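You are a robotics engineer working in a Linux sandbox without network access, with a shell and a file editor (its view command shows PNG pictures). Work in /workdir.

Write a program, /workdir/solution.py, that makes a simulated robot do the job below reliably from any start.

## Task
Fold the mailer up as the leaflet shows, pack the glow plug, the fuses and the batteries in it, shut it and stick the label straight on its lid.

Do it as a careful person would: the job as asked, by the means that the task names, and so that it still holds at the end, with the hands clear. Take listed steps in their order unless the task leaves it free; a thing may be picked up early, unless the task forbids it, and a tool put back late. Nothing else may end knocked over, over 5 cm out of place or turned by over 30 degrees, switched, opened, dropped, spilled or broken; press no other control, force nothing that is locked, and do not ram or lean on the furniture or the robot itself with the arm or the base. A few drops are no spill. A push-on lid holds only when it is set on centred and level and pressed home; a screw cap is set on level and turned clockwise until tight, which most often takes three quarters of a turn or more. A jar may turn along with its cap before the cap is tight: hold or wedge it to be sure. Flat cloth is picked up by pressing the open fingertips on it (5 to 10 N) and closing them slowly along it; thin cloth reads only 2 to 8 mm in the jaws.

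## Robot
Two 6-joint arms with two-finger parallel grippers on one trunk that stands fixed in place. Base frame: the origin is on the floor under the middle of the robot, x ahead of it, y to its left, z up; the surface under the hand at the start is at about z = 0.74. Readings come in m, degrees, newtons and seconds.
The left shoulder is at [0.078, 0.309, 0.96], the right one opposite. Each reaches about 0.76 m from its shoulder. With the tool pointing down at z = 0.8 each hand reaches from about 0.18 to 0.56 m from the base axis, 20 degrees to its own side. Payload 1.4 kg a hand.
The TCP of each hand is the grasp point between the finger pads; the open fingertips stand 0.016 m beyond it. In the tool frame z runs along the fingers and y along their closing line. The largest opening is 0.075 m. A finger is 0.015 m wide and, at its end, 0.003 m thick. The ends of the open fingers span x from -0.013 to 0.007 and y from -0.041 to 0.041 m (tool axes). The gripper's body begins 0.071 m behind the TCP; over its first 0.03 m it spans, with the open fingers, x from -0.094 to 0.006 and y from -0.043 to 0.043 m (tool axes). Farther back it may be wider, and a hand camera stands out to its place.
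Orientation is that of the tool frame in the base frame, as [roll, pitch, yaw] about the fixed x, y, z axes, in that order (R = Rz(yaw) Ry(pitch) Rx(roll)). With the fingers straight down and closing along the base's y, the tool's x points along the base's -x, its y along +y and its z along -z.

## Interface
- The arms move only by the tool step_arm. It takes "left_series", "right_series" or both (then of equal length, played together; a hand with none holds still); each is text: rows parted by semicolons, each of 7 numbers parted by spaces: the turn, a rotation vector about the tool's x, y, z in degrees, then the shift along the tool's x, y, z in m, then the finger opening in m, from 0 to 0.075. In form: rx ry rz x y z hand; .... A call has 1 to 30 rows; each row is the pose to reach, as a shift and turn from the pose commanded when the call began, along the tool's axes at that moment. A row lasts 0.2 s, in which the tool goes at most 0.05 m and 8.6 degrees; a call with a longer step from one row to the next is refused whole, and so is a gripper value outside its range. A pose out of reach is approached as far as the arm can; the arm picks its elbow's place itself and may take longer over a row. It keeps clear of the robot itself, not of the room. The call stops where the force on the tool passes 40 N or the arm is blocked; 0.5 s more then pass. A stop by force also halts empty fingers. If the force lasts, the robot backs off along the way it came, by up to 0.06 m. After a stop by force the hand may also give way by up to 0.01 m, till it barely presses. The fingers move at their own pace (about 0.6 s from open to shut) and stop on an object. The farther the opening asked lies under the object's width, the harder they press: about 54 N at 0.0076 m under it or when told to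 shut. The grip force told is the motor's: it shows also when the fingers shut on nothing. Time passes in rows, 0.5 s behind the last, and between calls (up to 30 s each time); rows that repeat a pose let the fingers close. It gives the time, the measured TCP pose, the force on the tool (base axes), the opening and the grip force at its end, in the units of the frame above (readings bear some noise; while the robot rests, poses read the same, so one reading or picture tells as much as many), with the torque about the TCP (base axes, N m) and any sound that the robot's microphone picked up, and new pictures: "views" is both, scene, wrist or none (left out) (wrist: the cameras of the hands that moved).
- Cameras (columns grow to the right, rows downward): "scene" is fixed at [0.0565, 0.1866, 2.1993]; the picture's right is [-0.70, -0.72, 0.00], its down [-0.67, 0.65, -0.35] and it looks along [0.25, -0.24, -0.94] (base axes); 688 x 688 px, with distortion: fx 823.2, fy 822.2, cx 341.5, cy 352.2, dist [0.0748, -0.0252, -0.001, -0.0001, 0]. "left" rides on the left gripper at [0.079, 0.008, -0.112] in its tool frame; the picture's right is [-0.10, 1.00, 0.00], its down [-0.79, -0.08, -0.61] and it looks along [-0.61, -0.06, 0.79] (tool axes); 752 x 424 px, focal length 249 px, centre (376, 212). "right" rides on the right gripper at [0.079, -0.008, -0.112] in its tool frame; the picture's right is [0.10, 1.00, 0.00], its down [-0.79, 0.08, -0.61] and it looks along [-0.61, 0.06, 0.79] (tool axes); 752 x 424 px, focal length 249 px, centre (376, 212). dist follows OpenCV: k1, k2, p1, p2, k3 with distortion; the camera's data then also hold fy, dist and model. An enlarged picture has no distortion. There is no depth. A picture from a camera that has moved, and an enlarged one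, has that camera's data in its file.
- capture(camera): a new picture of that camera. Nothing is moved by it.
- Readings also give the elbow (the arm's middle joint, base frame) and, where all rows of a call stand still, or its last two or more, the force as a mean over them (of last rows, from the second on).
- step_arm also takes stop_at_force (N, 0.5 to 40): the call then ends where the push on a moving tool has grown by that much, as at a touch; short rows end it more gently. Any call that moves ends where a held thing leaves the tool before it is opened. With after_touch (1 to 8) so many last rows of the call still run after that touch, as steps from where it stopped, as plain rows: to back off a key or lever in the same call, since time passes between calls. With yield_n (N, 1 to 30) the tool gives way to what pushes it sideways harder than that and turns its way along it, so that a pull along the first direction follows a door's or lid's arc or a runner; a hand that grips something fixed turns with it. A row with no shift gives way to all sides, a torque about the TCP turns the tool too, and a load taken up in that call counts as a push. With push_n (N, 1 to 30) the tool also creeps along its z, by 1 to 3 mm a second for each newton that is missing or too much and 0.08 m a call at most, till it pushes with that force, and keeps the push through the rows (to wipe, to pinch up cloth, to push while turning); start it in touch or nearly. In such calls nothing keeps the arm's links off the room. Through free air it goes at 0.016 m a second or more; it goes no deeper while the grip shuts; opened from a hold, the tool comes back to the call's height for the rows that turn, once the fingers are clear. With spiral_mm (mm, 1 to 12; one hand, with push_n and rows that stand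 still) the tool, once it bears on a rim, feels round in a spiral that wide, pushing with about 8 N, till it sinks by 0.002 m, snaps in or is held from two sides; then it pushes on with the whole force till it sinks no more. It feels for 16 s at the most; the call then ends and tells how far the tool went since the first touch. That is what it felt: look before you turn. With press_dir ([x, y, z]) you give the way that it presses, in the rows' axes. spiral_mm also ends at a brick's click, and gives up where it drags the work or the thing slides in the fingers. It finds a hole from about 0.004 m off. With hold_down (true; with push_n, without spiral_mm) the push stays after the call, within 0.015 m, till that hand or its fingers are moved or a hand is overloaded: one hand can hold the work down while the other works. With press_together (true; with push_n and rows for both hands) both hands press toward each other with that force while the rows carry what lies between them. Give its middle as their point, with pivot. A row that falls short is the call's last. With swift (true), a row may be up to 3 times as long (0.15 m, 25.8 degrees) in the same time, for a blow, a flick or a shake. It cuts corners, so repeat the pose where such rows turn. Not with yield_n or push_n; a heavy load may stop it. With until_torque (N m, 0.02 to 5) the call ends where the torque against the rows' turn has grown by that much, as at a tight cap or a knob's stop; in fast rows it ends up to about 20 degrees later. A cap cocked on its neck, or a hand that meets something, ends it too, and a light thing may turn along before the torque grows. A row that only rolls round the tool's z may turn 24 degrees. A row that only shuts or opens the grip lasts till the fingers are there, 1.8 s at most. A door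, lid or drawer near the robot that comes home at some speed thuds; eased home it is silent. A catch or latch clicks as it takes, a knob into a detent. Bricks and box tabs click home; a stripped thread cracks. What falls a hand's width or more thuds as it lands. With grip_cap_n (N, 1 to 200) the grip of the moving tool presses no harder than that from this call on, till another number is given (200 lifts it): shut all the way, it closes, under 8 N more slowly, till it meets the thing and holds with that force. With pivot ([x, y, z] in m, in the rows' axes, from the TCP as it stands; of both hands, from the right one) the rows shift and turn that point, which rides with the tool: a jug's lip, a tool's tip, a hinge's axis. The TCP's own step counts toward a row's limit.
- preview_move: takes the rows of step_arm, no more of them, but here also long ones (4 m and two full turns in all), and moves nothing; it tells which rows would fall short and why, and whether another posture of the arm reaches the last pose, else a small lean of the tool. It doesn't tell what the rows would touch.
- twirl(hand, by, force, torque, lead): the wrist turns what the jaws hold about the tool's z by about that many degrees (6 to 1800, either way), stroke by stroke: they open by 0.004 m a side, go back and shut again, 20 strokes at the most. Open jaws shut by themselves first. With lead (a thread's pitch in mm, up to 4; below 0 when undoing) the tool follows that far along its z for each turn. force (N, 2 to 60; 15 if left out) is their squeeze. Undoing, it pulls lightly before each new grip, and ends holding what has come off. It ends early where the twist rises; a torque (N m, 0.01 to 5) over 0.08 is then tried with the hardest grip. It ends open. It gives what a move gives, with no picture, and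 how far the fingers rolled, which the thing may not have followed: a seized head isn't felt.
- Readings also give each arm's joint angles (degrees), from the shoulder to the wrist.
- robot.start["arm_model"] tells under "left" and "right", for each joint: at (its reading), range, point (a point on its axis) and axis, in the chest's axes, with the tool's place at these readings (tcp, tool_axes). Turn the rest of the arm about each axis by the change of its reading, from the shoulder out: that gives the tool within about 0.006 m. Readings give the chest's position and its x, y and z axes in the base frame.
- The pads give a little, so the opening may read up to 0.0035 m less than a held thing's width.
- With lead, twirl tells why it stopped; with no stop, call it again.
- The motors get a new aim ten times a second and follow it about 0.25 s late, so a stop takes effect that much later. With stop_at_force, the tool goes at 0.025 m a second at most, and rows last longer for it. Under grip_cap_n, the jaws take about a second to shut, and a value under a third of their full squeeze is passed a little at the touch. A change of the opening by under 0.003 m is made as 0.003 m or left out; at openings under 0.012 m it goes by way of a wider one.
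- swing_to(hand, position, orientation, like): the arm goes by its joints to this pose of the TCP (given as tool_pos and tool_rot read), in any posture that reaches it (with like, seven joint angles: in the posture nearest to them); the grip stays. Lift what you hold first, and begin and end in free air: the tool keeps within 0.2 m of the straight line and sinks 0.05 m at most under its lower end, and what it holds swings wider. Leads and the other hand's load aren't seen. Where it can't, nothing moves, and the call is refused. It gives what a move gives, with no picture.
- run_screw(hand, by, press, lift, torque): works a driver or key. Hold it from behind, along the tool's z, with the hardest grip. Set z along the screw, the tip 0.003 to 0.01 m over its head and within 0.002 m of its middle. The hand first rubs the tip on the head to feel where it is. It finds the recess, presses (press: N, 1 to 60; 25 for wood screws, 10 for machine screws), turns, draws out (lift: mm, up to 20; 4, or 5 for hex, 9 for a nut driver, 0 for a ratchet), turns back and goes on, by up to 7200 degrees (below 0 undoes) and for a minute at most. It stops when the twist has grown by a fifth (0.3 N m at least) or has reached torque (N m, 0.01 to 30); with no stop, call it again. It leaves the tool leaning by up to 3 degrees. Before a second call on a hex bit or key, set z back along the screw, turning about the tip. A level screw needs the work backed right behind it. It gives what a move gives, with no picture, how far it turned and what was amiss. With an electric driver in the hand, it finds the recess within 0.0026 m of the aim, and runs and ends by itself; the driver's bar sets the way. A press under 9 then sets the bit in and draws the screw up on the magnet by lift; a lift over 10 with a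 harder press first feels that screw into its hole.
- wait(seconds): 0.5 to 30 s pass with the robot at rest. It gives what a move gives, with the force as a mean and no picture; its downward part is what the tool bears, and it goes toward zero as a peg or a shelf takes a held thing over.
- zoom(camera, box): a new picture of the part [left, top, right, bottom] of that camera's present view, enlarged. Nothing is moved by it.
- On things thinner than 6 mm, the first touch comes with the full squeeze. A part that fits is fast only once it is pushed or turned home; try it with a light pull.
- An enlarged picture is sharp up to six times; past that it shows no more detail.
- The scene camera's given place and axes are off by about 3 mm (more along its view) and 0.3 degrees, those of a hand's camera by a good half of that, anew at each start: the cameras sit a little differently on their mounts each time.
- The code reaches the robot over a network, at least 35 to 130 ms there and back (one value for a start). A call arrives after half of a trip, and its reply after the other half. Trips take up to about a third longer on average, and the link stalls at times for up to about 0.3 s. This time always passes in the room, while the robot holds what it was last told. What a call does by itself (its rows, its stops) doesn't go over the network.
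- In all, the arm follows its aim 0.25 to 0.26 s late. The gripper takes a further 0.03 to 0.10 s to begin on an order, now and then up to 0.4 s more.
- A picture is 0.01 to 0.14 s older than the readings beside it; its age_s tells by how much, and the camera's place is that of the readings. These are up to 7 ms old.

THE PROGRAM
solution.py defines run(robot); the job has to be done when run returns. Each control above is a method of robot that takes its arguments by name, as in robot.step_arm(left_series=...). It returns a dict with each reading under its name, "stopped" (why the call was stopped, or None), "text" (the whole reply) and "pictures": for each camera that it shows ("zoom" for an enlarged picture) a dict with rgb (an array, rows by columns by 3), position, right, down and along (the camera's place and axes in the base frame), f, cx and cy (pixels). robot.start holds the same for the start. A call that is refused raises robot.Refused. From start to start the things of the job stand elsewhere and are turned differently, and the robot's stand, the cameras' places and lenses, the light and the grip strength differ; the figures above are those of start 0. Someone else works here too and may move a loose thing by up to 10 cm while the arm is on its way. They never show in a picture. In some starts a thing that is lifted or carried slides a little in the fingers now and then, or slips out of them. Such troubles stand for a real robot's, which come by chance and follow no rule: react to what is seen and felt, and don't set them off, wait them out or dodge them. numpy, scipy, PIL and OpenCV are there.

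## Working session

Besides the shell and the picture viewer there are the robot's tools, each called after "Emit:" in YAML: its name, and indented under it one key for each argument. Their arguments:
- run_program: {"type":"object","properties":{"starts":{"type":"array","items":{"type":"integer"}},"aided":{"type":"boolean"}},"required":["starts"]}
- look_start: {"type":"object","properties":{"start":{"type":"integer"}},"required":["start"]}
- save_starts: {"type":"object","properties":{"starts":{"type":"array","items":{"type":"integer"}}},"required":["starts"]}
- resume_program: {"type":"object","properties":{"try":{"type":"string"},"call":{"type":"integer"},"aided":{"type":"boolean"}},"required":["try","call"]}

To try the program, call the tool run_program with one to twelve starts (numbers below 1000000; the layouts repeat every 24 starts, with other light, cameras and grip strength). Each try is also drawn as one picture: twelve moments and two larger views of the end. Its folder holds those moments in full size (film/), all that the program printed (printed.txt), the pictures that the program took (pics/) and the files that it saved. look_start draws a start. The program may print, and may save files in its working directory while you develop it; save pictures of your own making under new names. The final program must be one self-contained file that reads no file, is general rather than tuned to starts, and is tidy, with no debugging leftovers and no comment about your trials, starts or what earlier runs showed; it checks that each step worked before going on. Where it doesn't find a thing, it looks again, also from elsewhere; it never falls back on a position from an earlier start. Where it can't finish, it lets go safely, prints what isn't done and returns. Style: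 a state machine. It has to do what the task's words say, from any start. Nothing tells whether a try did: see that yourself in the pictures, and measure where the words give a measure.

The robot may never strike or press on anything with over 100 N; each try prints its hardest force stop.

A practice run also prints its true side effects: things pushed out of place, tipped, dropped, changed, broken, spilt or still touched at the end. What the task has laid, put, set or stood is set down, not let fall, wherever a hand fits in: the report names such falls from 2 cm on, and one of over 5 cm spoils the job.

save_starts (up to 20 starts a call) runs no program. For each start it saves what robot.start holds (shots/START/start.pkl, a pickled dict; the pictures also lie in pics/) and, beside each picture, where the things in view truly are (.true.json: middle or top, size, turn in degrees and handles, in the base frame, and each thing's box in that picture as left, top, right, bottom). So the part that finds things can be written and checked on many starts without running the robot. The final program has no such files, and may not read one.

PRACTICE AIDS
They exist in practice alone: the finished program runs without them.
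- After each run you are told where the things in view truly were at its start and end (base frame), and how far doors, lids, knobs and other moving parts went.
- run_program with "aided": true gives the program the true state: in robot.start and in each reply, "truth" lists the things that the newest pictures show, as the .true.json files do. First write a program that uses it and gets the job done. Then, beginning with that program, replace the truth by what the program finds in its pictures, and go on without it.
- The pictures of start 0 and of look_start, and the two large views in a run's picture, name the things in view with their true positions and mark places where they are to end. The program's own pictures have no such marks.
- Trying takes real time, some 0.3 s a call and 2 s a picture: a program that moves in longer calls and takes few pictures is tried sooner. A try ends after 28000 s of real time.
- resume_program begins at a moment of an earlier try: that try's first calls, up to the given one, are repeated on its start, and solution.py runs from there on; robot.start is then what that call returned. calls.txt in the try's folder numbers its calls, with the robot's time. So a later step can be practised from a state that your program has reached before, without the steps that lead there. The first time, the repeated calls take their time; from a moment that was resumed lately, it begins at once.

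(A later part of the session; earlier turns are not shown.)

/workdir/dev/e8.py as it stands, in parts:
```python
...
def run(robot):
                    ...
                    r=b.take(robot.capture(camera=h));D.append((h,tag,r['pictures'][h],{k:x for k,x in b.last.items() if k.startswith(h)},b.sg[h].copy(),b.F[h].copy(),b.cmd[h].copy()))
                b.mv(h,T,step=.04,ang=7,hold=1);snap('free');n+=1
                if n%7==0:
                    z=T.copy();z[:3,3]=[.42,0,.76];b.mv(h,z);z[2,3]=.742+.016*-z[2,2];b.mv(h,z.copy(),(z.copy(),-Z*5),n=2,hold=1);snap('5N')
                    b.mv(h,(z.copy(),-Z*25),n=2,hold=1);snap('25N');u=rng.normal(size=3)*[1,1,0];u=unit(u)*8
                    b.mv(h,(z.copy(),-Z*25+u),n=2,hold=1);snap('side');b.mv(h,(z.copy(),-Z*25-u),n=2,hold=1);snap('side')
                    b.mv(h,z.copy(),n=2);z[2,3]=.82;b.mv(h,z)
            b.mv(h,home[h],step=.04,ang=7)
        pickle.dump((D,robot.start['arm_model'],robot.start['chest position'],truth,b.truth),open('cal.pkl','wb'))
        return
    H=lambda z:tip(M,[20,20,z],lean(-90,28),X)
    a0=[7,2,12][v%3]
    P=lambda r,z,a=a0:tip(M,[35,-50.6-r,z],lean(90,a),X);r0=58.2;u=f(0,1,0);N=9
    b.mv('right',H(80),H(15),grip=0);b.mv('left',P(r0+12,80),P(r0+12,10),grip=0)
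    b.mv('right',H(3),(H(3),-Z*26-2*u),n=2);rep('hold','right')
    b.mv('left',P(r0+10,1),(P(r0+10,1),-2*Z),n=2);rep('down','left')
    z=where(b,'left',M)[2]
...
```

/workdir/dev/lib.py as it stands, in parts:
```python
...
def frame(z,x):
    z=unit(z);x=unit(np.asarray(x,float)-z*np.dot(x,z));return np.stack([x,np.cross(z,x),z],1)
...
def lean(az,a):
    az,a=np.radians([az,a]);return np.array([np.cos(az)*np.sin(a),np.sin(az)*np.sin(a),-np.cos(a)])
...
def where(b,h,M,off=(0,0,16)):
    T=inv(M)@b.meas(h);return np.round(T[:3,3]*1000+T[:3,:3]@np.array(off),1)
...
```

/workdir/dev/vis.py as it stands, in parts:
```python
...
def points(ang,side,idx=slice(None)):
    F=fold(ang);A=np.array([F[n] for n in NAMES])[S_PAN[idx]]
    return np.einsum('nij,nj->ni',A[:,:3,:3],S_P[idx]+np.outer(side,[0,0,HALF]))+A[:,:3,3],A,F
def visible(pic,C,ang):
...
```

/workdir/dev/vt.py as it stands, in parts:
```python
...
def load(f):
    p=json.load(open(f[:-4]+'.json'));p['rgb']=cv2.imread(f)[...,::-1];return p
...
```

View /workdir/dev/a.png

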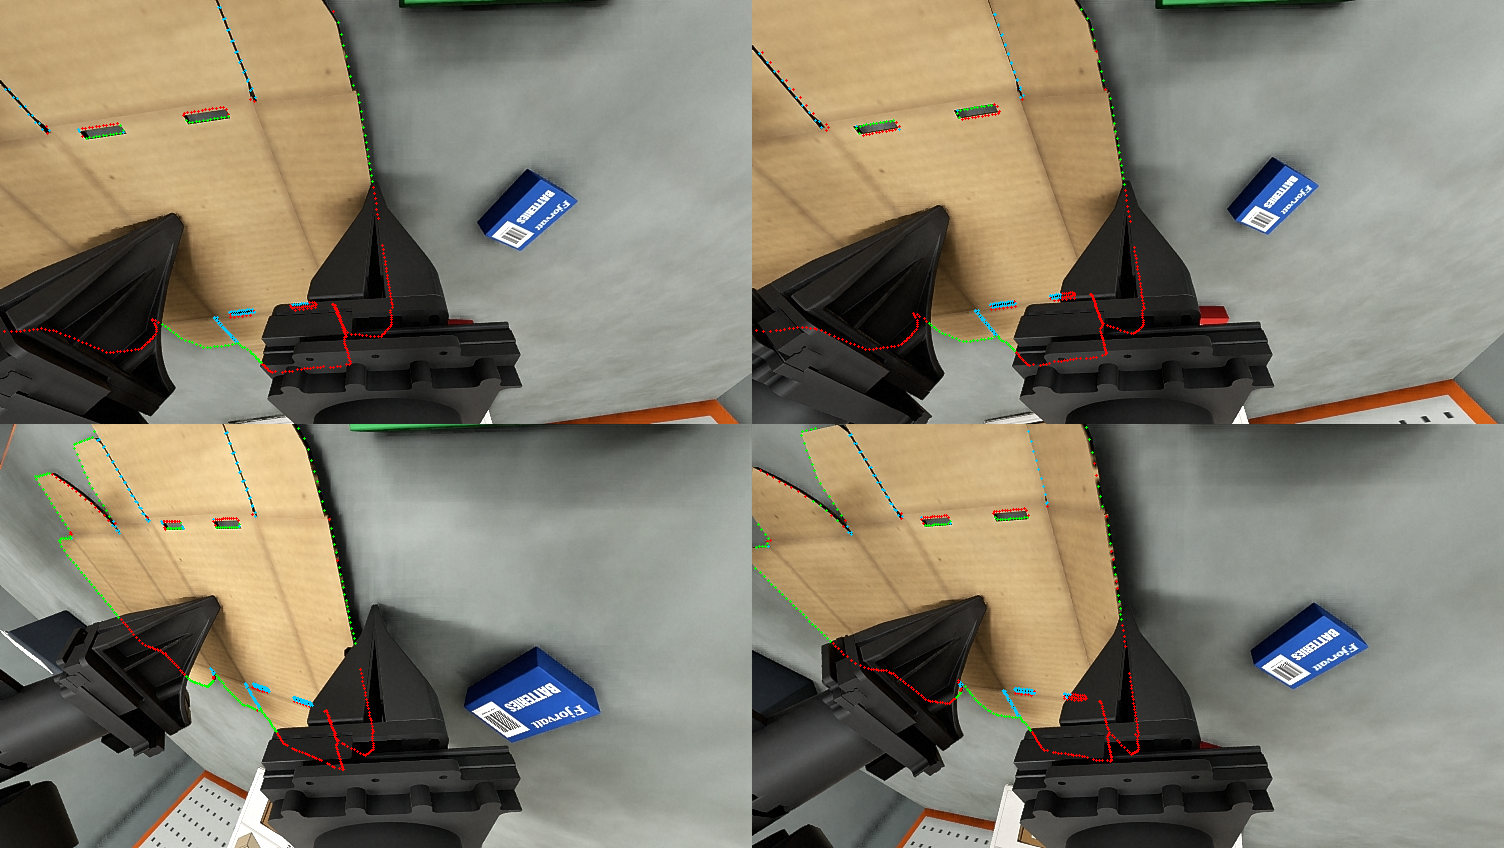

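```bash
mkdir -p /workdir/src && cd /workdir && cat > src/00_geom.py <<'E'
"""Folds a roll-end mailer, packs three cartons in it, shuts it and labels it.

Lengths are in millimetres, angles in degrees and forces in newtons; heights count from the table top.
The mailer's frame has its origin under the middle of the base, +y towards the lid and +x to the right.
A hand's pose is that of the middle of its fingertips, with the tool's axes.
"""
import cv2
import numpy as np
from scipy.ndimage import map_coordinates
from scipy.spatial.transform import Rotation

TABLE_Z = 740.0
UP = np.array([0.0, 0.0, 1.0])
HANDS = ('left', 'right')


class Trouble(Exception):
    """A step did not go as it should."""


# ---------------------------------------------------------------- geometry

def sin(a):
    return np.sin(np.radians(a))


def cos(a):
    return np.cos(np.radians(a))


def wrap(a, period=360):
    return (a + period / 2) % period - period / 2


def unit(v):
    return np.asarray(v, float) / np.linalg.norm(v)


def heading(a):
    return np.array([cos(a), sin(a), 0.0])


def bearing(v):
    return np.degrees(np.arctan2(v[1], v[0]))


def turn(v):
    """Rotation matrix of a rotation vector."""
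    return cv2.Rodrigues(np.radians(np.asarray(v, float)))[0]


def turn_of(R):
    return np.degrees(Rotation.from_matrix(R).as_rotvec())


def pose(p=(0, 0, 0), R=None):
    T = np.eye(4)
    T[:3, 3] = p
    if R is not None:
        T[:3, :3] = R
    return T


def flat_pose(x, y, yaw):
    return pose([x, y, 0], turn(UP * yaw))


def inv(T):
    return pose(-T[:3, :3].T @ T[:3, 3], T[:3, :3].T)


def apply(T, X):
    return np.asarray(X, float) @ T[:3, :3].T + T[:3, 3]


def shifted(T, v):
    return pose(T[:3, 3] + v, T[:3, :3])


def blend(A, B, t):
    return pose(A[:3, 3] + (B[:3, 3] - A[:3, 3]) * t, A[:3, :3] @ turn(turn_of(A[:3, :3].T @ B[:3, :3]) * t))


def gap(A, B):
    """Distance and angle between two poses."""
    return np.linalg.norm(A[:3, 3] - B[:3, 3]), np.linalg.norm(turn_of(A[:3, :3].T @ B[:3, :3]))


def rigid(axes):
    u, _, v = np.linalg.svd(np.array(axes, float).T)
    return u @ v


def attitude(camera, *leans):
    """Fingers down and the camera at a bearing; then the hand's top leans, by (bearing, angle) in turn."""
    R = np.column_stack([heading(camera), heading(camera - 90), -UP])
    for towards, angle in leans:
        R = turn(heading(towards + 90) * angle) @ R
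    return R


def rectangle(x0, x1, y0, y1):
    return np.array([(x0, y0), (x1, y0), (x1, y1), (x0, y1)], float)


def outside(outline, X):
    """How far points lie outside a convex, anticlockwise outline (negative: inside)."""
    edge = np.roll(outline, -1, 0) - outline
    normal = np.c_[edge[:, 1], -edge[:, 0]] / np.linalg.norm(edge, axis=1)[:, None]
    return (X[..., :2] @ normal.T - (outline * normal).sum(1)).max(-1)


def slope(f, x, h=0.05):
    """Jacobian by differences."""
    y = f(x)
    return np.array([(f(x + h * e) - y) / h for e in np.eye(len(x))]).T

E
cat > src/10_arm.py <<'E'

# ---------------------------------------------------------------- arms

JOINTS = [0, 1, 3, 4, 5, 6]
TIP = pose([1, 0, 16])                                            # the fingertips, seen from the TCP
SERVO_GIVE = np.degrees(1 / np.array([80, 80, 80, 13, 13, 10.0]))   # degrees per N m
GEAR_GIVE = np.array([0.08, 0.065, 0.065, 0.2, 0.2, 0.2])         # the part that the readings miss
FRICTION = np.array([0.45, 1.1, 0.85, 0.65, 0.65, 0.65])          # how far a joint trails its command
SAG = np.array([0, -0.14, -0.03, 0, 0, 0])
NO_FORCE = np.zeros(3)


def finger_points(opening=0.0):
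    """Points on the two fingers, in the hand's frame."""
    points = []
    for z in np.arange(0, -72, -1.5):
        back = np.interp(z, [-71, -51, 0], [-96, -56, -6])
        thick = np.interp(z, [-76, -26, -16, 0], [25, 8, 6, 3])
        points += [(x, s * (opening / 2 + t), z) for x in np.linspace(back, 6, 5) for t in (0, thick) for s in (1, -1)]
    return np.array(points)


SHUT_FINGERS = finger_points()


def standing(R, x, y, z=0.0, opening=0.0):
    """The pose in which the lowest point of the fingers is at height z."""
    return pose([x, y, z - (finger_points(opening)[:20] @ R[2]).min()], R)


class Arm:
    """Kinematics of one arm, what it was last told, and where it truly is."""

    def __init__(self, name, start):
        model = start['arm_model'][name]
        chest = np.array(start['chest position']) * 1000 - UP * TABLE_Z
        self.name = name
        self.side = 1 if name == 'left' else -1
        self.zero = np.array(model['at'])[JOINTS]
        self.low, self.high = np.array(model['range'])[JOINTS].T
        self.points = np.array(model['point'])[JOINTS] * 1000 + chest
        self.axes = np.array([unit(a) for a in np.array(model['axis'])[JOINTS]])
        self.end = pose(np.array(model['tcp']) * 1000 + chest, rigid(model['tool_axes'])) @ TIP
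        self.offset = np.zeros(6)       # true joint angles less their readings
        self.trim = np.zeros(6)         # added to the command to take out what is left of the friction
        self.sense = np.zeros(6)        # the way each joint last moved
        self.force = NO_FORCE
        self.read(start)
        self.opening = self.width
        self.resign()

    def read(self, reply):
        R = Rotation.from_euler('xyz', reply[self.name + '_tool_rot'], degrees=True).as_matrix()
        self.reading = pose(np.array(reply[self.name + '_tool_pos']) * 1000 - UP * TABLE_Z, R) @ TIP
        self.angles = self.solve(self.reading, np.array(reply[self.name + '_joint angles'])[JOINTS])[0]
        self.width = reply[self.name + '_gripper_width'] * 1000
        self.felt = np.array(reply[self.name + '_contact_force'])

    def resign(self):
        """After a stop the robot holds the pose that it reads."""
        self.command, self.force, self.trim = self.reading, NO_FORCE, np.zeros(6)
        self.aim = self.angles + self.offset

    def forward(self, q, jacobian=False):
        T, points, axes = np.eye(4), [], []
        for point, axis, angle in zip(self.points, self.axes, q - self.zero):
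            points.append(apply(T, point))
            axes.append(T[:3, :3] @ axis)
            R = turn(axis * angle)
            T = T @ pose(point - R @ point, R)
        T = T @ self.end
        if not jacobian:
            return T
        return T, np.vstack([np.radians(np.cross(axes, T[:3, 3] - points).T), np.transpose(axes)])

    def solve(self, T, q):
        """Joint angles for a pose, from a guess, and by how much they miss it."""
        weight = np.array([1, 1, 1, 3, 3, 3.0])
        for _ in range(40):
            F, J = self.forward(q, True)
            error = np.r_[T[:3, 3] - F[:3, 3], turn_of(T[:3, :3] @ F[:3, :3].T)] * weight
            if np.abs(error).max() < 0.02:
                break
            J = J * weight[:, None]
            step = J.T @ np.linalg.solve(J @ J.T + 0.03 * np.eye(6), error)
            last, q = q, np.clip(q + step * min(1, 25 / np.abs(step).max()), self.low, self.high)
            if np.abs(q - last).max() < 1e-3:
                break
        return q, np.linalg.norm(error)

    def posture(self, T):
        """Joint angles for a pose anywhere, or None if it is out of reach."""
        swing = bearing(T[:3, 3] - self.points[0])
        roll = wrap(swing + 180 - bearing(T[:3, 0]))
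        q, miss = self.solve(T, np.array([swing, 45, 75, 50, 90, np.clip(roll, -110, 110)]))
        return q if miss < 1 and (q > self.low + 2).all() and (q < self.high - 2).all() else None

    def torques(self, q, force):
        return np.degrees(self.forward(q, True)[1][:3].T @ force) / 1000

    def true_pose(self, offset=None):
        offset = self.offset if offset is None else offset
        return self.forward(self.angles + offset - GEAR_GIVE * self.torques(self.angles, self.force))

    def order(self, q, force):
        """The pose to command so that the joints come to q while the fingertips push with this force."""
        self.sense = np.clip(self.sense + (q - self.aim) / 0.05, -1, 1)
        self.trim = self.trim * np.exp(-np.abs(q - self.aim).max() / 4)
        self.aim, self.force = q, force
        lead = FRICTION * self.sense + SAG + self.trim + (SERVO_GIVE + GEAR_GIVE) * self.torques(q, force)
        return self.forward(np.clip(q - self.offset + lead, self.low, self.high))


class Path:
    """Rows of one hand: joint angles, the force to push with and the opening."""

    def __init__(self, arm):
        self.arm, self.rows = arm, []
        self.q, self.force, self.opening = arm.aim, arm.force, arm.opening

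    @property
    def pose(self):
        return self.arm.forward(self.q)

    def add(self, q, force):
        self.q, self.force = q, force
        self.rows.append((q, force, self.opening))

    def to(self, T, force=NO_FORCE, step=30, rows=1):
        """In a straight line."""
        A, before = self.pose, self.force
        distance, angle = gap(A, T)
        n = int(max(rows, np.ceil(distance / step), np.ceil(angle / 7)))
        for t in np.arange(1, n + 1) / n:
            q, miss = self.arm.solve(blend(A, T, t), self.q)
            if miss > 12:
                raise Trouble('the %s hand cannot reach its place' % self.arm.name)
            self.add(q, before + (force - before) * t)
        return self

    def by(self, v, **options):
        return self.to(shifted(self.pose, v), **options)

    def swing(self, T):
        """By the joints, through free air."""
        start, goal = self.q, self.arm.posture(T)
        if goal is None:
            raise Trouble('the %s hand cannot reach its place' % self.arm.name)
        distance, angle = gap(self.pose, T)
        n = int(max(1, np.ceil(distance / 38), np.ceil(angle / 7), np.ceil(np.abs(goal - start).max() / 9)))
        for t in np.arange(1, n + 1) / n:
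            self.add(start + (goal - start) * t, NO_FORCE)
        return self

    def grip(self, opening):
        self.opening = opening
        return self

    def dwell(self, rows=1):
        for _ in range(rows):
            self.add(self.q, self.force)
        return self


class Rig:
    """The robot: plays paths and takes pictures."""

    def __init__(self, robot):
        self.robot = robot
        self.arms = {name: Arm(name, robot.start) for name in HANDS}
        self.heard = ''

    def take(self, reply):
        for arm in self.arms.values():
            if arm.name + '_tool_pos' in reply:
                arm.read(reply)
        self.heard += reply.get('text', '')
        return reply

    def play(self, *paths, **options):
        """Plays the paths together. Raises Trouble if the robot stops on the way."""
        n = max(len(p.rows) for p in paths)
        arms = [p.dwell(n - len(p.rows)).arm for p in paths]
        rows, last = [], [arm.command for arm in arms]
        for i in range(n):
            goal = [p.arm.order(*p.rows[i][:2]) for p in paths]
            parts = max(int(max(d / 44, a / 8)) + 1 for d, a in map(gap, last, goal))
            for t in np.arange(1, parts + 1) / parts:
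                rows.append([(blend(A, B, t), p.rows[i][2]) for A, B, p in zip(last, goal, paths)])
            last = goal
        for first in range(0, len(rows), 30):
            chunk = rows[first:first + 30]
            series = {arm.name + '_series': '; '.join(self.row_text(arm, *row[k]) for row in chunk)
                      for k, arm in enumerate(arms)}
            reply = self.take(self.robot.step_arm(**series, **options))
            for arm, (T, opening) in zip(arms, chunk[-1]):
                arm.command, arm.opening = T, opening
            if reply['stopped']:
                for arm in arms:
                    arm.resign()
                raise Trouble(reply['stopped'])

    @staticmethod
    def row_text(arm, T, opening):
        D = TIP @ inv(arm.command) @ T @ inv(TIP)
        return ' '.join('%.5f' % v for v in np.r_[turn_of(D[:3, :3]), D[:3, 3] / 1000, opening / 1000])

    def settle(self, arm, T, within=1.5, tries=3):
        """Brings a free hand that is near a pose onto it."""
        for _ in range(tries):
            if gap(arm.true_pose(), T)[0] <= within:
                break
            goal = arm.solve(T, arm.aim)[0]
            lag = arm.aim - (arm.angles + arm.offset)
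            arm.trim = np.clip(arm.trim + 0.8 * lag, -1.5, 1.5)
            path = Path(arm)
            path.add(goal, NO_FORCE)
            self.play(path)

    def picture(self, camera):
        return Picture(self.take(self.robot.capture(camera=camera))['pictures'][camera], camera)

E
cat > src/20_model.py <<'E'

# ---------------------------------------------------------------- the mailer's shape

HALF = 1.4      # half the thickness of the card


def quarter(x, y, r, first):
    return [(x + r * cos(a), y + r * sin(a)) for a in first + np.linspace(0, 90, 5)]


def cut_pattern():
    """For each panel: its parent, a point on its crease, the way away from the crease, and its outline."""
    flap = [(-77.7, 224.3), (77.7, 224.3)] + quarter(55.7, 255, 22, 0) + quarter(-55.7, 255, 22, 90)
    ear = [(90, 60), (138.5, 60), (142.5, 64), (142.5, 97), (118, 111), (90, 113)]
    wing = [(82, 117.5), (95, 121), (105, 128), (115, 140), (131.5, 164), (131.5, 201), (82, 218)]
    inner = [(158, -54), (214.7, -51), (214.7, 51), (158, 54)]
    panels = {'base': (None, (0, 0), (0, 1), rectangle(-93.2, 93.2, -56.6, 56.6)),
              'front': ('base', (0, -56.6), (0, -1), rectangle(-90, 90, -114.8, -56.6)),
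              'back': ('base', (0, 56.6), (0, 1), rectangle(-90, 90, 56.6, 114.8)),
              'lid': ('back', (0, 114.8), (0, 1), rectangle(-82, 82, 114.8, 224.3)),
              'flap': ('lid', (0, 224.3), (0, 1), flap)}
    for s, side in ((1, 'right '), (-1, 'left ')):
        def mirrored(outline, t=1):
            return (np.array(outline) * (s, t))[::s * t]
        panels[side + 'front ear'] = ('front', (s * 90, 0), (s, 0), mirrored(ear, -1))
        panels[side + 'back ear'] = ('back', (s * 90, 0), (s, 0), mirrored(ear))
        panels[side + 'outer'] = ('base', (s * 93.2, 0), (s, 0), mirrored(rectangle(93.2, 151.2, -58.2, 58.2)))
        panels[side + 'top'] = (side + 'outer', (s * 151.2, 0), (s, 0), mirrored(rectangle(151.2, 158, -55, 55)))
        panels[side + 'inner'] = (side + 'top', (s * 158, 0), (s, 0), mirrored(inner))
        panels[side + 'wing'] = ('lid', (s * 82, 0), (s, 0), mirrored(wing))
    return ({n: p[0] for n, p in panels.items()}, {n: np.r_[p[1], 0.0] for n, p in panels.items()},
            {n: np.r_[p[2], 0.0] for n, p in panels.items()}, {n: np.array(p[3], float) for n, p in panels.items()})


PARENT, CREASE, AWAY, OUTLINE = cut_pattern()
PANELS = list(PARENT)
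SLOTS = [rectangle(x - 2.5, x + 2.5, y - 12, y + 12) for x in (-87, 87) for y in (-30, 30)]


def panel_frames(angles):
    """Where each panel's flat coordinates lie in the mailer's frame at these crease angles."""
    frames = {'base': pose(UP * HALF)}
    for name in PANELS[1:]:
        away = AWAY[name]
        R = turn(np.array([away[1], -away[0], 0]) * angles[name])
        frames[name] = frames[PARENT[name]] @ pose(CREASE[name] - R @ CREASE[name], R)
    return frames


def edge_samples(spacing=4):
    """Points along all cut edges and creases: panel number, place, tangent, outward normal, is a crease."""
    samples = []
    loops = [(name, OUTLINE[name], 1) for name in PANELS] + [('base', slot, -1) for slot in SLOTS]
    for name, outline, sign in loops:
        joined = [other for other in PANELS if PARENT[other] == name or PARENT[name] == other]
        for a, b in zip(outline, np.roll(outline, -1, 0)):
            along = unit(b - a)
            out = sign * np.array([along[1], -along[0]])
            n = max(1, int(np.linalg.norm(b - a) / spacing))
            for p in a + np.outer((np.arange(n) + 0.5) / n, b - a):
                notch = name == 'front' and abs(p[0]) < 12 and p[1] < -114
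                tab = name.endswith('inner') and abs(p[0]) > 214 and 18 < abs(p[1]) < 42
                beyond = [other for other in joined if outside(OUTLINE[other], p + out / 2) < 0]
                if not notch and beyond in ([], [PARENT[name]]):
                    samples.append([PANELS.index(name), *(p + out * 3 * tab), 0, *along, 0, *out, 0, len(beyond)])
    samples = np.array(samples)
    return samples[:, 0].astype(int), samples[:, 1:4], samples[:, 4:7], samples[:, 7:10], samples[:, 10] > 0


EDGE_PANEL, EDGE_POINT, EDGE_TANGENT, EDGE_OUT, EDGE_IS_CREASE = edge_samples()


def card_met(frames, eye, X, skip=None):
    """For rays from the eye through points X: how far along (1 at X) each first meets card, and which panel."""
    depth, which = np.full(len(X), np.inf), np.full(len(X), -1)
    for i, name in enumerate(PANELS):
        back = inv(frames[name])
        origin = apply(back, eye)
        rays = apply(back, X) - origin
        t = (np.sign(origin[2]) * HALF - origin[2]) / np.where(abs(rays[:, 2]) < 1e-9, 1e-9, rays[:, 2])
        spot = origin + t[:, None] * rays
        met = (t > 0) & (t < depth) & (outside(OUTLINE[name], spot) < 0)
        if name == 'base':
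            met &= outside(SLOTS[-1], abs(spot)) > 0
        if skip is not None:
            met &= skip != i
        depth[met], which[met] = t[met], i
    return depth, which

E
cat > src/30_vision.py <<'E'

# ---------------------------------------------------------------- pictures

class Picture:
    """One picture with its camera's data, and the colour measures that tell card from the rest."""

    def __init__(self, data, camera):
        self.camera = camera
        self.rgb = np.asarray(data['rgb'])
        self.size = np.array(self.rgb.shape[1::-1])
        self.focal = np.array([data['f'], data.get('fy', data['f'])])
        self.centre = np.array([data['cx'], data['cy']]) - 0.5
        self.distortion = data.get('dist')
        self.pose = pose(np.array(data['position']) * 1000 - UP * TABLE_Z,
                         rigid([data['right'], data['down'], data['along']]))
        self.log = np.log(cv2.GaussianBlur(self.rgb.astype(np.float32), (0, 0), 0.8) + 10)
        self.light = self.log.mean(2)
        self.warmth = self.log[..., 0] - self.log[..., 2]
        counts, edges = np.histogram(self.warmth[self.light > 4.2], np.arange(-0.4, 0.4, 0.02))
        self.card_warmth = edges[counts.argmax()] + 0.25
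        self.dark = 3.8

    def pixels(self, X, C):
        """Where points appear to a camera whose pose, in the points' frame, is C."""
        Y = (X - C[:3, 3]) @ C[:3, :3]
        x = Y[..., :2] / np.maximum(Y[..., 2:], 1)
        if self.distortion is not None:
            k1, k2, p1, p2, k3 = self.distortion
            r, a, b = np.minimum((x * x).sum(-1, keepdims=True), 1), x[..., :1], x[..., 1:]
            x = x * (1 + k1 * r + k2 * r ** 2 + k3 * r ** 3) + np.concatenate(
                [2 * p1 * a * b + p2 * (r + 2 * a * a), p1 * (r + 2 * b * b) + 2 * p2 * a * b], -1)
        return x * self.focal + self.centre

    def shows(self, U, border=3):
        return ((U > border) & (U < self.size - 1 - border)).all(-1)

    @staticmethod
    def sample(layer, U):
        return map_coordinates(layer, [U[..., 1], U[..., 0]], order=1, mode='nearest')


def edge_places(angles, chosen, faces):
    """Edge samples in the mailer's frame, on the given faces of the card, and their panels' axes."""
    frames = panel_frames(angles)
    F = np.array([frames[name] for name in PANELS])[EDGE_PANEL[chosen]]
    local = EDGE_POINT[chosen] + np.outer(faces, UP * HALF)
    return np.einsum('nij,nj->ni', F[:, :3, :3], local) + F[:, :3, 3], F[:, :3, :3]


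def edges_in_view(picture, C, angles):
    """The edge samples a camera sees: number, face, pixel, outward normal, and whether no card lies behind."""
    eye, frames = C[:3, 3], panel_frames(angles)
    X, R = edge_places(angles, slice(None), np.zeros(len(EDGE_PANEL)))
    distance = np.linalg.norm(eye - X, axis=1)
    facing = ((eye - X) * R[:, :, 2]).sum(1) / distance
    faces = np.sign(facing)
    X = X + faces[:, None] * HALF * R[:, :, 2]
    U = picture.pixels(X, C)
    along = picture.pixels(X + np.einsum('nij,nj->ni', R, EDGE_TANGENT), C) - U
    out = picture.pixels(X + np.einsum('nij,nj->ni', R, EDGE_OUT), C) - U
    length = np.linalg.norm(along, axis=1) + 1e-9
    N = np.c_[along[:, 1], -along[:, 0]] / length[:, None]
    N *= np.sign((N * out).sum(1))[:, None]
    folded = np.array([abs(angles.get(name, 0)) > 35 for name in PANELS])[EDGE_PANEL]
    seen = np.flatnonzero(((X - eye) @ C[:3, 2] > 25) & picture.shows(U) & (abs(facing) > 0.08)
                          & (length * distance > 0.25 * picture.focal[0]) & (folded | ~EDGE_IS_CREASE))
    seen = seen[(1 - card_met(frames, eye, X[seen], EDGE_PANEL[seen])[0]) * distance[seen] < 1.5]
    beyond = X[seen] + (N[seen] @ C[:3, :2].T) * (3.5 + distance[seen, None] / picture.focal[0])
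    return seen, faces[seen], U[seen], N[seen], card_met(frames, eye, beyond)[1] < 0


def nudged(C, x, about):
    R = turn(x[3:6])
    return pose(about + R @ (C[:3, 3] - about) + x[:3], R @ C[:3, :3])


class EdgeFit:
    """Fits a camera's pose in the mailer's frame, and some crease angles, to the edges in a picture."""

    def __init__(self, picture, C, about, spread, angles, loose, start, reaches):
        self.picture, self.C, self.about, self.first_angles, self.loose = picture, C, about, angles, list(loose)
        self.x = np.array(start, float)
        self.prior = np.diag(np.r_[np.zeros(6), [1 / loose[name] ** 2 for name in self.loose]])
        self.prior[:6, :6] = np.linalg.inv(spread)
        self.matched = self.missed = 0
        self.covariance = np.linalg.inv(self.prior)
        for reach in reaches:
            self.improve(reach)
        self.angles = self.state(self.x)[1]

    def state(self, x):
        angles = dict(self.first_angles)
        for name, change in zip(self.loose, x[6:]):
            angles[name] += change
        return nudged(self.C, x, self.about), angles

    def candidates(self, U, N, rim, reach):
        """Along each normal: where edges lie, how strong they are, and whether a hand hides the place."""
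        picture = self.picture
        s = np.arange(-reach - 1.5, reach + 1.6, 0.5)
        line = U[:, None] + s[None, :, None] * N[:, None]
        warmth, light = picture.sample(picture.warmth, line), picture.sample(picture.light, line)
        card = (warmth > picture.card_warmth) & (light > picture.dark)
        rim_step = (warmth[:, :-4] - warmth[:, 4:]) * card[:, :-4]
        inner_step = 2 * abs(light[:, :-4] - light[:, 4:]) * card[:, :-4]
        step = np.where(rim[:, None], rim_step, inner_step)
        before, middle, after = step[:, :-2], step[:, 1:-1], step[:, 2:]
        peak = (middle >= before) & (middle > after) & (middle > 0.12)
        place = s[3:-3] + 0.25 * (before - after) / np.minimum(before - 2 * middle + after, -1e-6)
        hidden = picture.sample(picture.light, U - 3 * N) < picture.dark
        return np.where(peak, place, 0), peak * np.minimum(middle / 0.25, 1), hidden

    def improve(self, reach):
        seen, faces, U, N, rim = edges_in_view(self.picture, *self.state(self.x))
        if reach > 8:
            seen, faces, U, N, rim = seen[rim], faces[rim], U[rim], N[rim], rim[rim]
        if len(seen) < 10:
            return

        def offsets(x):
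            C, angles = self.state(x)
            return ((self.picture.pixels(edge_places(angles, seen, faces)[0], C) - U) * N).sum(1)

        place, strength, hidden = self.candidates(U, N, rim, reach)
        J, change, each = slope(offsets, self.x), np.zeros(len(self.x)), np.arange(len(seen))
        for scale in reach * np.array([0.7, 0.5, 0.4, 0.3, 0.3]):
            score = strength / (1 + ((place - (J @ change)[:, None]) / scale) ** 2) ** 2
            best = score.argmax(1)
            weight = score[each, best] * np.where(rim, 1, 0.5) / (4 * scale ** 2 + 1)
            H = J.T @ (J * weight[:, None]) + self.prior
            change = np.linalg.solve(H, J.T @ (weight * place[each, best]) - self.prior @ self.x)
        self.x = self.x + change
        self.covariance = np.linalg.inv(H)
        good = (strength[each, best] > 0) & (abs(place[each, best] - J @ change) < 1.5)
        self.matched, self.missed = int(good.sum()), int((~good & ~hidden & rim).sum())
        self.marks = U, good, rim, hidden, seen

    @property
    def merit(self):
        return self.matched - self.missed - self.x @ self.prior @ self.x


# ---------------------------------------------------------------- what is known

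class Tracker:
    """A Kalman filter on the arms' joint offsets, the cameras' mounts and the mailer's place; and its creases."""

    OFFSETS = {'left': slice(0, 6), 'right': slice(9, 15)}
    MOUNTS = {'left': slice(6, 9), 'right': slice(15, 18)}
    SCENE, PLACE = slice(18, 24), slice(24, 27)
    UNMODELLED = np.diag([1.0, 1.0, 1.0, 0.25, 0.25, 0.25]) ** 2

    def __init__(self, rig):
        self.rig = rig
        self.x = np.zeros(27)
        arm = [1.2, 1.2, 1.5, 2.0, 2.0, 2.0, 1.0, 1.0, 1.0]
        self.P = np.diag(arm + arm + [3, 3, 5, 0.3, 0.3, 0.3] + [100, 100, 30]) ** 2
        self.angles = {name: 0.0 for name in PANELS[1:]}

    @property
    def M(self):
        return flat_pose(*self.x[self.PLACE])

    def place(self, x, y, yaw, shift=10, twist=3):
        """The mailer is now about here."""
        self.x[self.PLACE] = x, y, yaw
        self.P[self.PLACE, :] = self.P[:, self.PLACE] = 0
        self.disturb(shift, twist)

    def disturb(self, shift, twist):
        self.P[self.PLACE, self.PLACE] += np.diag([shift, shift, twist]) ** 2

    def camera(self, picture, x=None):
        """The true pose of the camera that has just taken this picture."""
        x = self.x if x is None else x
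        if picture.camera == 'scene':
            error = x[self.SCENE]
            return picture.pose @ pose(error[:3], turn(error[3:]))
        arm = self.rig.arms[picture.camera]
        mount = inv(arm.forward(arm.angles)) @ picture.pose
        return arm.true_pose(x[self.OFFSETS[arm.name]]) @ mount @ pose(x[self.MOUNTS[arm.name]])

    def observe(self, picture, loose=None, guesses=({},)):
        """Fits the mailer to a picture. loose: the creases that may have changed, and by about how much."""
        loose = loose or {}

        def relative(x):
            return inv(flat_pose(*x[self.PLACE])) @ self.camera(picture, x)

        C = relative(self.x)
        about = np.zeros(3) if picture.camera == 'scene' else C[:3, 3] + 150 * C[:3, 2]

        def deviation(x):
            D = relative(x) @ inv(C)
            return np.r_[apply(D, about) - about, turn_of(D[:3, :3])]

        J = slope(deviation, self.x)
        spread = J @ self.P @ J.T + self.UNMODELLED
        doubt = np.sqrt(np.diag(spread)) @ np.r_[np.ones(3), np.full(3, 2.5)] / 2
        reaches = [r for r in (30, 20) if r < 3 * doubt] + [12, 8, 5, 3, 3]
        fits = [EdgeFit(picture, C, about, spread, self.angles, loose,
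                        np.r_[np.zeros(6), [guess.get(name, 0) for name in loose]], reaches) for guess in guesses]
        fit = self.last_fit = max(fits, key=lambda f: f.merit)
        if fit.matched < 50 or fit.missed > 0.6 * fit.matched:
            return False
        gain = self.P @ J.T @ np.linalg.inv(spread)
        self.x = self.x + gain @ fit.x[:6]
        self.P = self.P - gain @ (spread - fit.covariance[:6, :6]) @ gain.T
        self.angles = fit.angles
        for name, arm in self.rig.arms.items():
            change = self.x[self.OFFSETS[name]] - arm.offset
            arm.offset, arm.aim = arm.offset + change, arm.aim + change
        return True

E
cat > dev/rmap.py <<'E'
import glob,pickle
for f in sorted(glob.glob('/workdir/src/[0-3]*.py')): exec(open(f).read())
S=pickle.load(open('/workdir/shots/5/start.pkl','rb'));A=Arm('right',S)
print('max tip height for lean(out), rows r')
for r in(200,250,300,350,400,450,500,550,600,650,700):
    o=[]
    for l in(-30,-15,0,15,30,45):
        zs=[z for z in range(0,420,20) if A.posture(pose([60+r*cos(40),-300+r*sin(40),z],attitude(220,(220,l)))) is not None]
        o.append('%3d-%3d'%(min(zs),max(zs)) if zs else '   -   ')
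    print(r,*o)
E
python3 dev/rmap.py
```

```text
max tip height for lean(out), rows r
200   0-160   0-220   0-260   0-320   0-360 100-400
250   0-140   0-200   0-260   0-320   0-380  60-400
300   0- 80   0-180   0-240   0-320   0-400   0-400
350    -      0-140   0-220   0-300   0-380   0-400
400    -      0- 60   0-200   0-280   0-380   0-400
450    -       -      0-140   0-260   0-340   0-400
500    -       -       -      0-180   0-300   0-400
550    -       -       -      0- 60   0-240   0-340
600    -       -       -       -      0-140   0-280
650    -       -       -       -       -      0-200
700    -       -       -       -       -       -   
```

```bash
cd /workdir; ls; ls src dev; wc -l src/*; cat src/00_geom.py
```

```text
dev
pics
runs
shots
solution.py
src
start0
dev:
a.png
an3.py
an4.py
an6.py
b.png
b.sh
cal.pkl
e1.py
e2.py
e3.py
e4.py
e5.py
e6.py
e7.py
e8.py
k.py
lib.py
m0.png
m1.png
m2.png
m3.png
mont.py
rect.py
rmap.py
sheet.py
t1.py
t2.py
t3.py
t4.py
t5.py
t6.py
vis.py
vt.py

src:
00_geom.py
10_arm.py
20_model.py
30_vision.py
  117 src/00_geom.py
  222 src/10_arm.py
   89 src/20_model.py
  214 src/30_vision.py
  642 total
"""Folds a roll-end mailer, packs three cartons in it, shuts it and labels it.

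Lengths are in millimetres, angles in degrees and forces in newtons; heights count from the table top.
The mailer's frame has its origin under the middle of the base, +y towards the lid and +x to the right.
A hand's pose is that of the middle of its fingertips, with the tool's axes.
"""
import cv2
import numpy as np
from scipy.ndimage import map_coordinates
from scipy.spatial.transform import Rotation

TABLE_Z = 740.0
UP = np.array([0.0, 0.0, 1.0])
HANDS = ('left', 'right')


class Trouble(Exception):
    """A step did not go as it should."""


# ---------------------------------------------------------------- geometry

def sin(a):
    return np.sin(np.radians(a))


def cos(a):
    return np.cos(np.radians(a))


def wrap(a, period=360):
    return (a + period / 2) % period - period / 2


def unit(v):
    return np.asarray(v, float) / np.linalg.norm(v)


def heading(a):
    return np.array([cos(a), sin(a), 0.0])


def bearing(v):
    return np.degrees(np.arctan2(v[1], v[0]))


def turn(v):
    """Rotation matrix of a rotation vector."""
    return cv2.Rodrigues(np.radians(np.asarray(v, float)))[0]


def turn_of(R):
    return np.degrees(Rotation.from_matrix(R).as_rotvec())


def pose(p=(0, 0, 0), R=None):
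    T = np.eye(4)
    T[:3, 3] = p
    if R is not None:
        T[:3, :3] = R
    return T


def flat_pose(x, y, yaw):
    return pose([x, y, 0], turn(UP * yaw))


def inv(T):
    return pose(-T[:3, :3].T @ T[:3, 3], T[:3, :3].T)


def apply(T, X):
    return np.asarray(X, float) @ T[:3, :3].T + T[:3, 3]


def shifted(T, v):
    return pose(T[:3, 3] + v, T[:3, :3])


def blend(A, B, t):
    return pose(A[:3, 3] + (B[:3, 3] - A[:3, 3]) * t, A[:3, :3] @ turn(turn_of(A[:3, :3].T @ B[:3, :3]) * t))


def gap(A, B):
    """Distance and angle between two poses."""
    return np.linalg.norm(A[:3, 3] - B[:3, 3]), np.linalg.norm(turn_of(A[:3, :3].T @ B[:3, :3]))


def rigid(axes):
    u, _, v = np.linalg.svd(np.array(axes, float).T)
    return u @ v


def attitude(camera, *leans):
    """Fingers down and the camera at a bearing; then the hand's top leans, by (bearing, angle) in turn."""
    R = np.column_stack([heading(camera), heading(camera - 90), -UP])
    for towards, angle in leans:
        R = turn(heading(towards + 90) * angle) @ R
    return R


def rectangle(x0, x1, y0, y1):
    return np.array([(x0, y0), (x1, y0), (x1, y1), (x0, y1)], float)


def outside(outline, X):
    """How far points lie outside a convex, anticlockwise outline (negative: inside)."""
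    edge = np.roll(outline, -1, 0) - outline
    normal = np.c_[edge[:, 1], -edge[:, 0]] / np.linalg.norm(edge, axis=1)[:, None]
    return (X[..., :2] @ normal.T - (outline * normal).sum(1)).max(-1)


def slope(f, x, h=0.05):
    """Jacobian by differences."""
    y = f(x)
    return np.array([(f(x + h * e) - y) / h for e in np.eye(len(x))]).T
```

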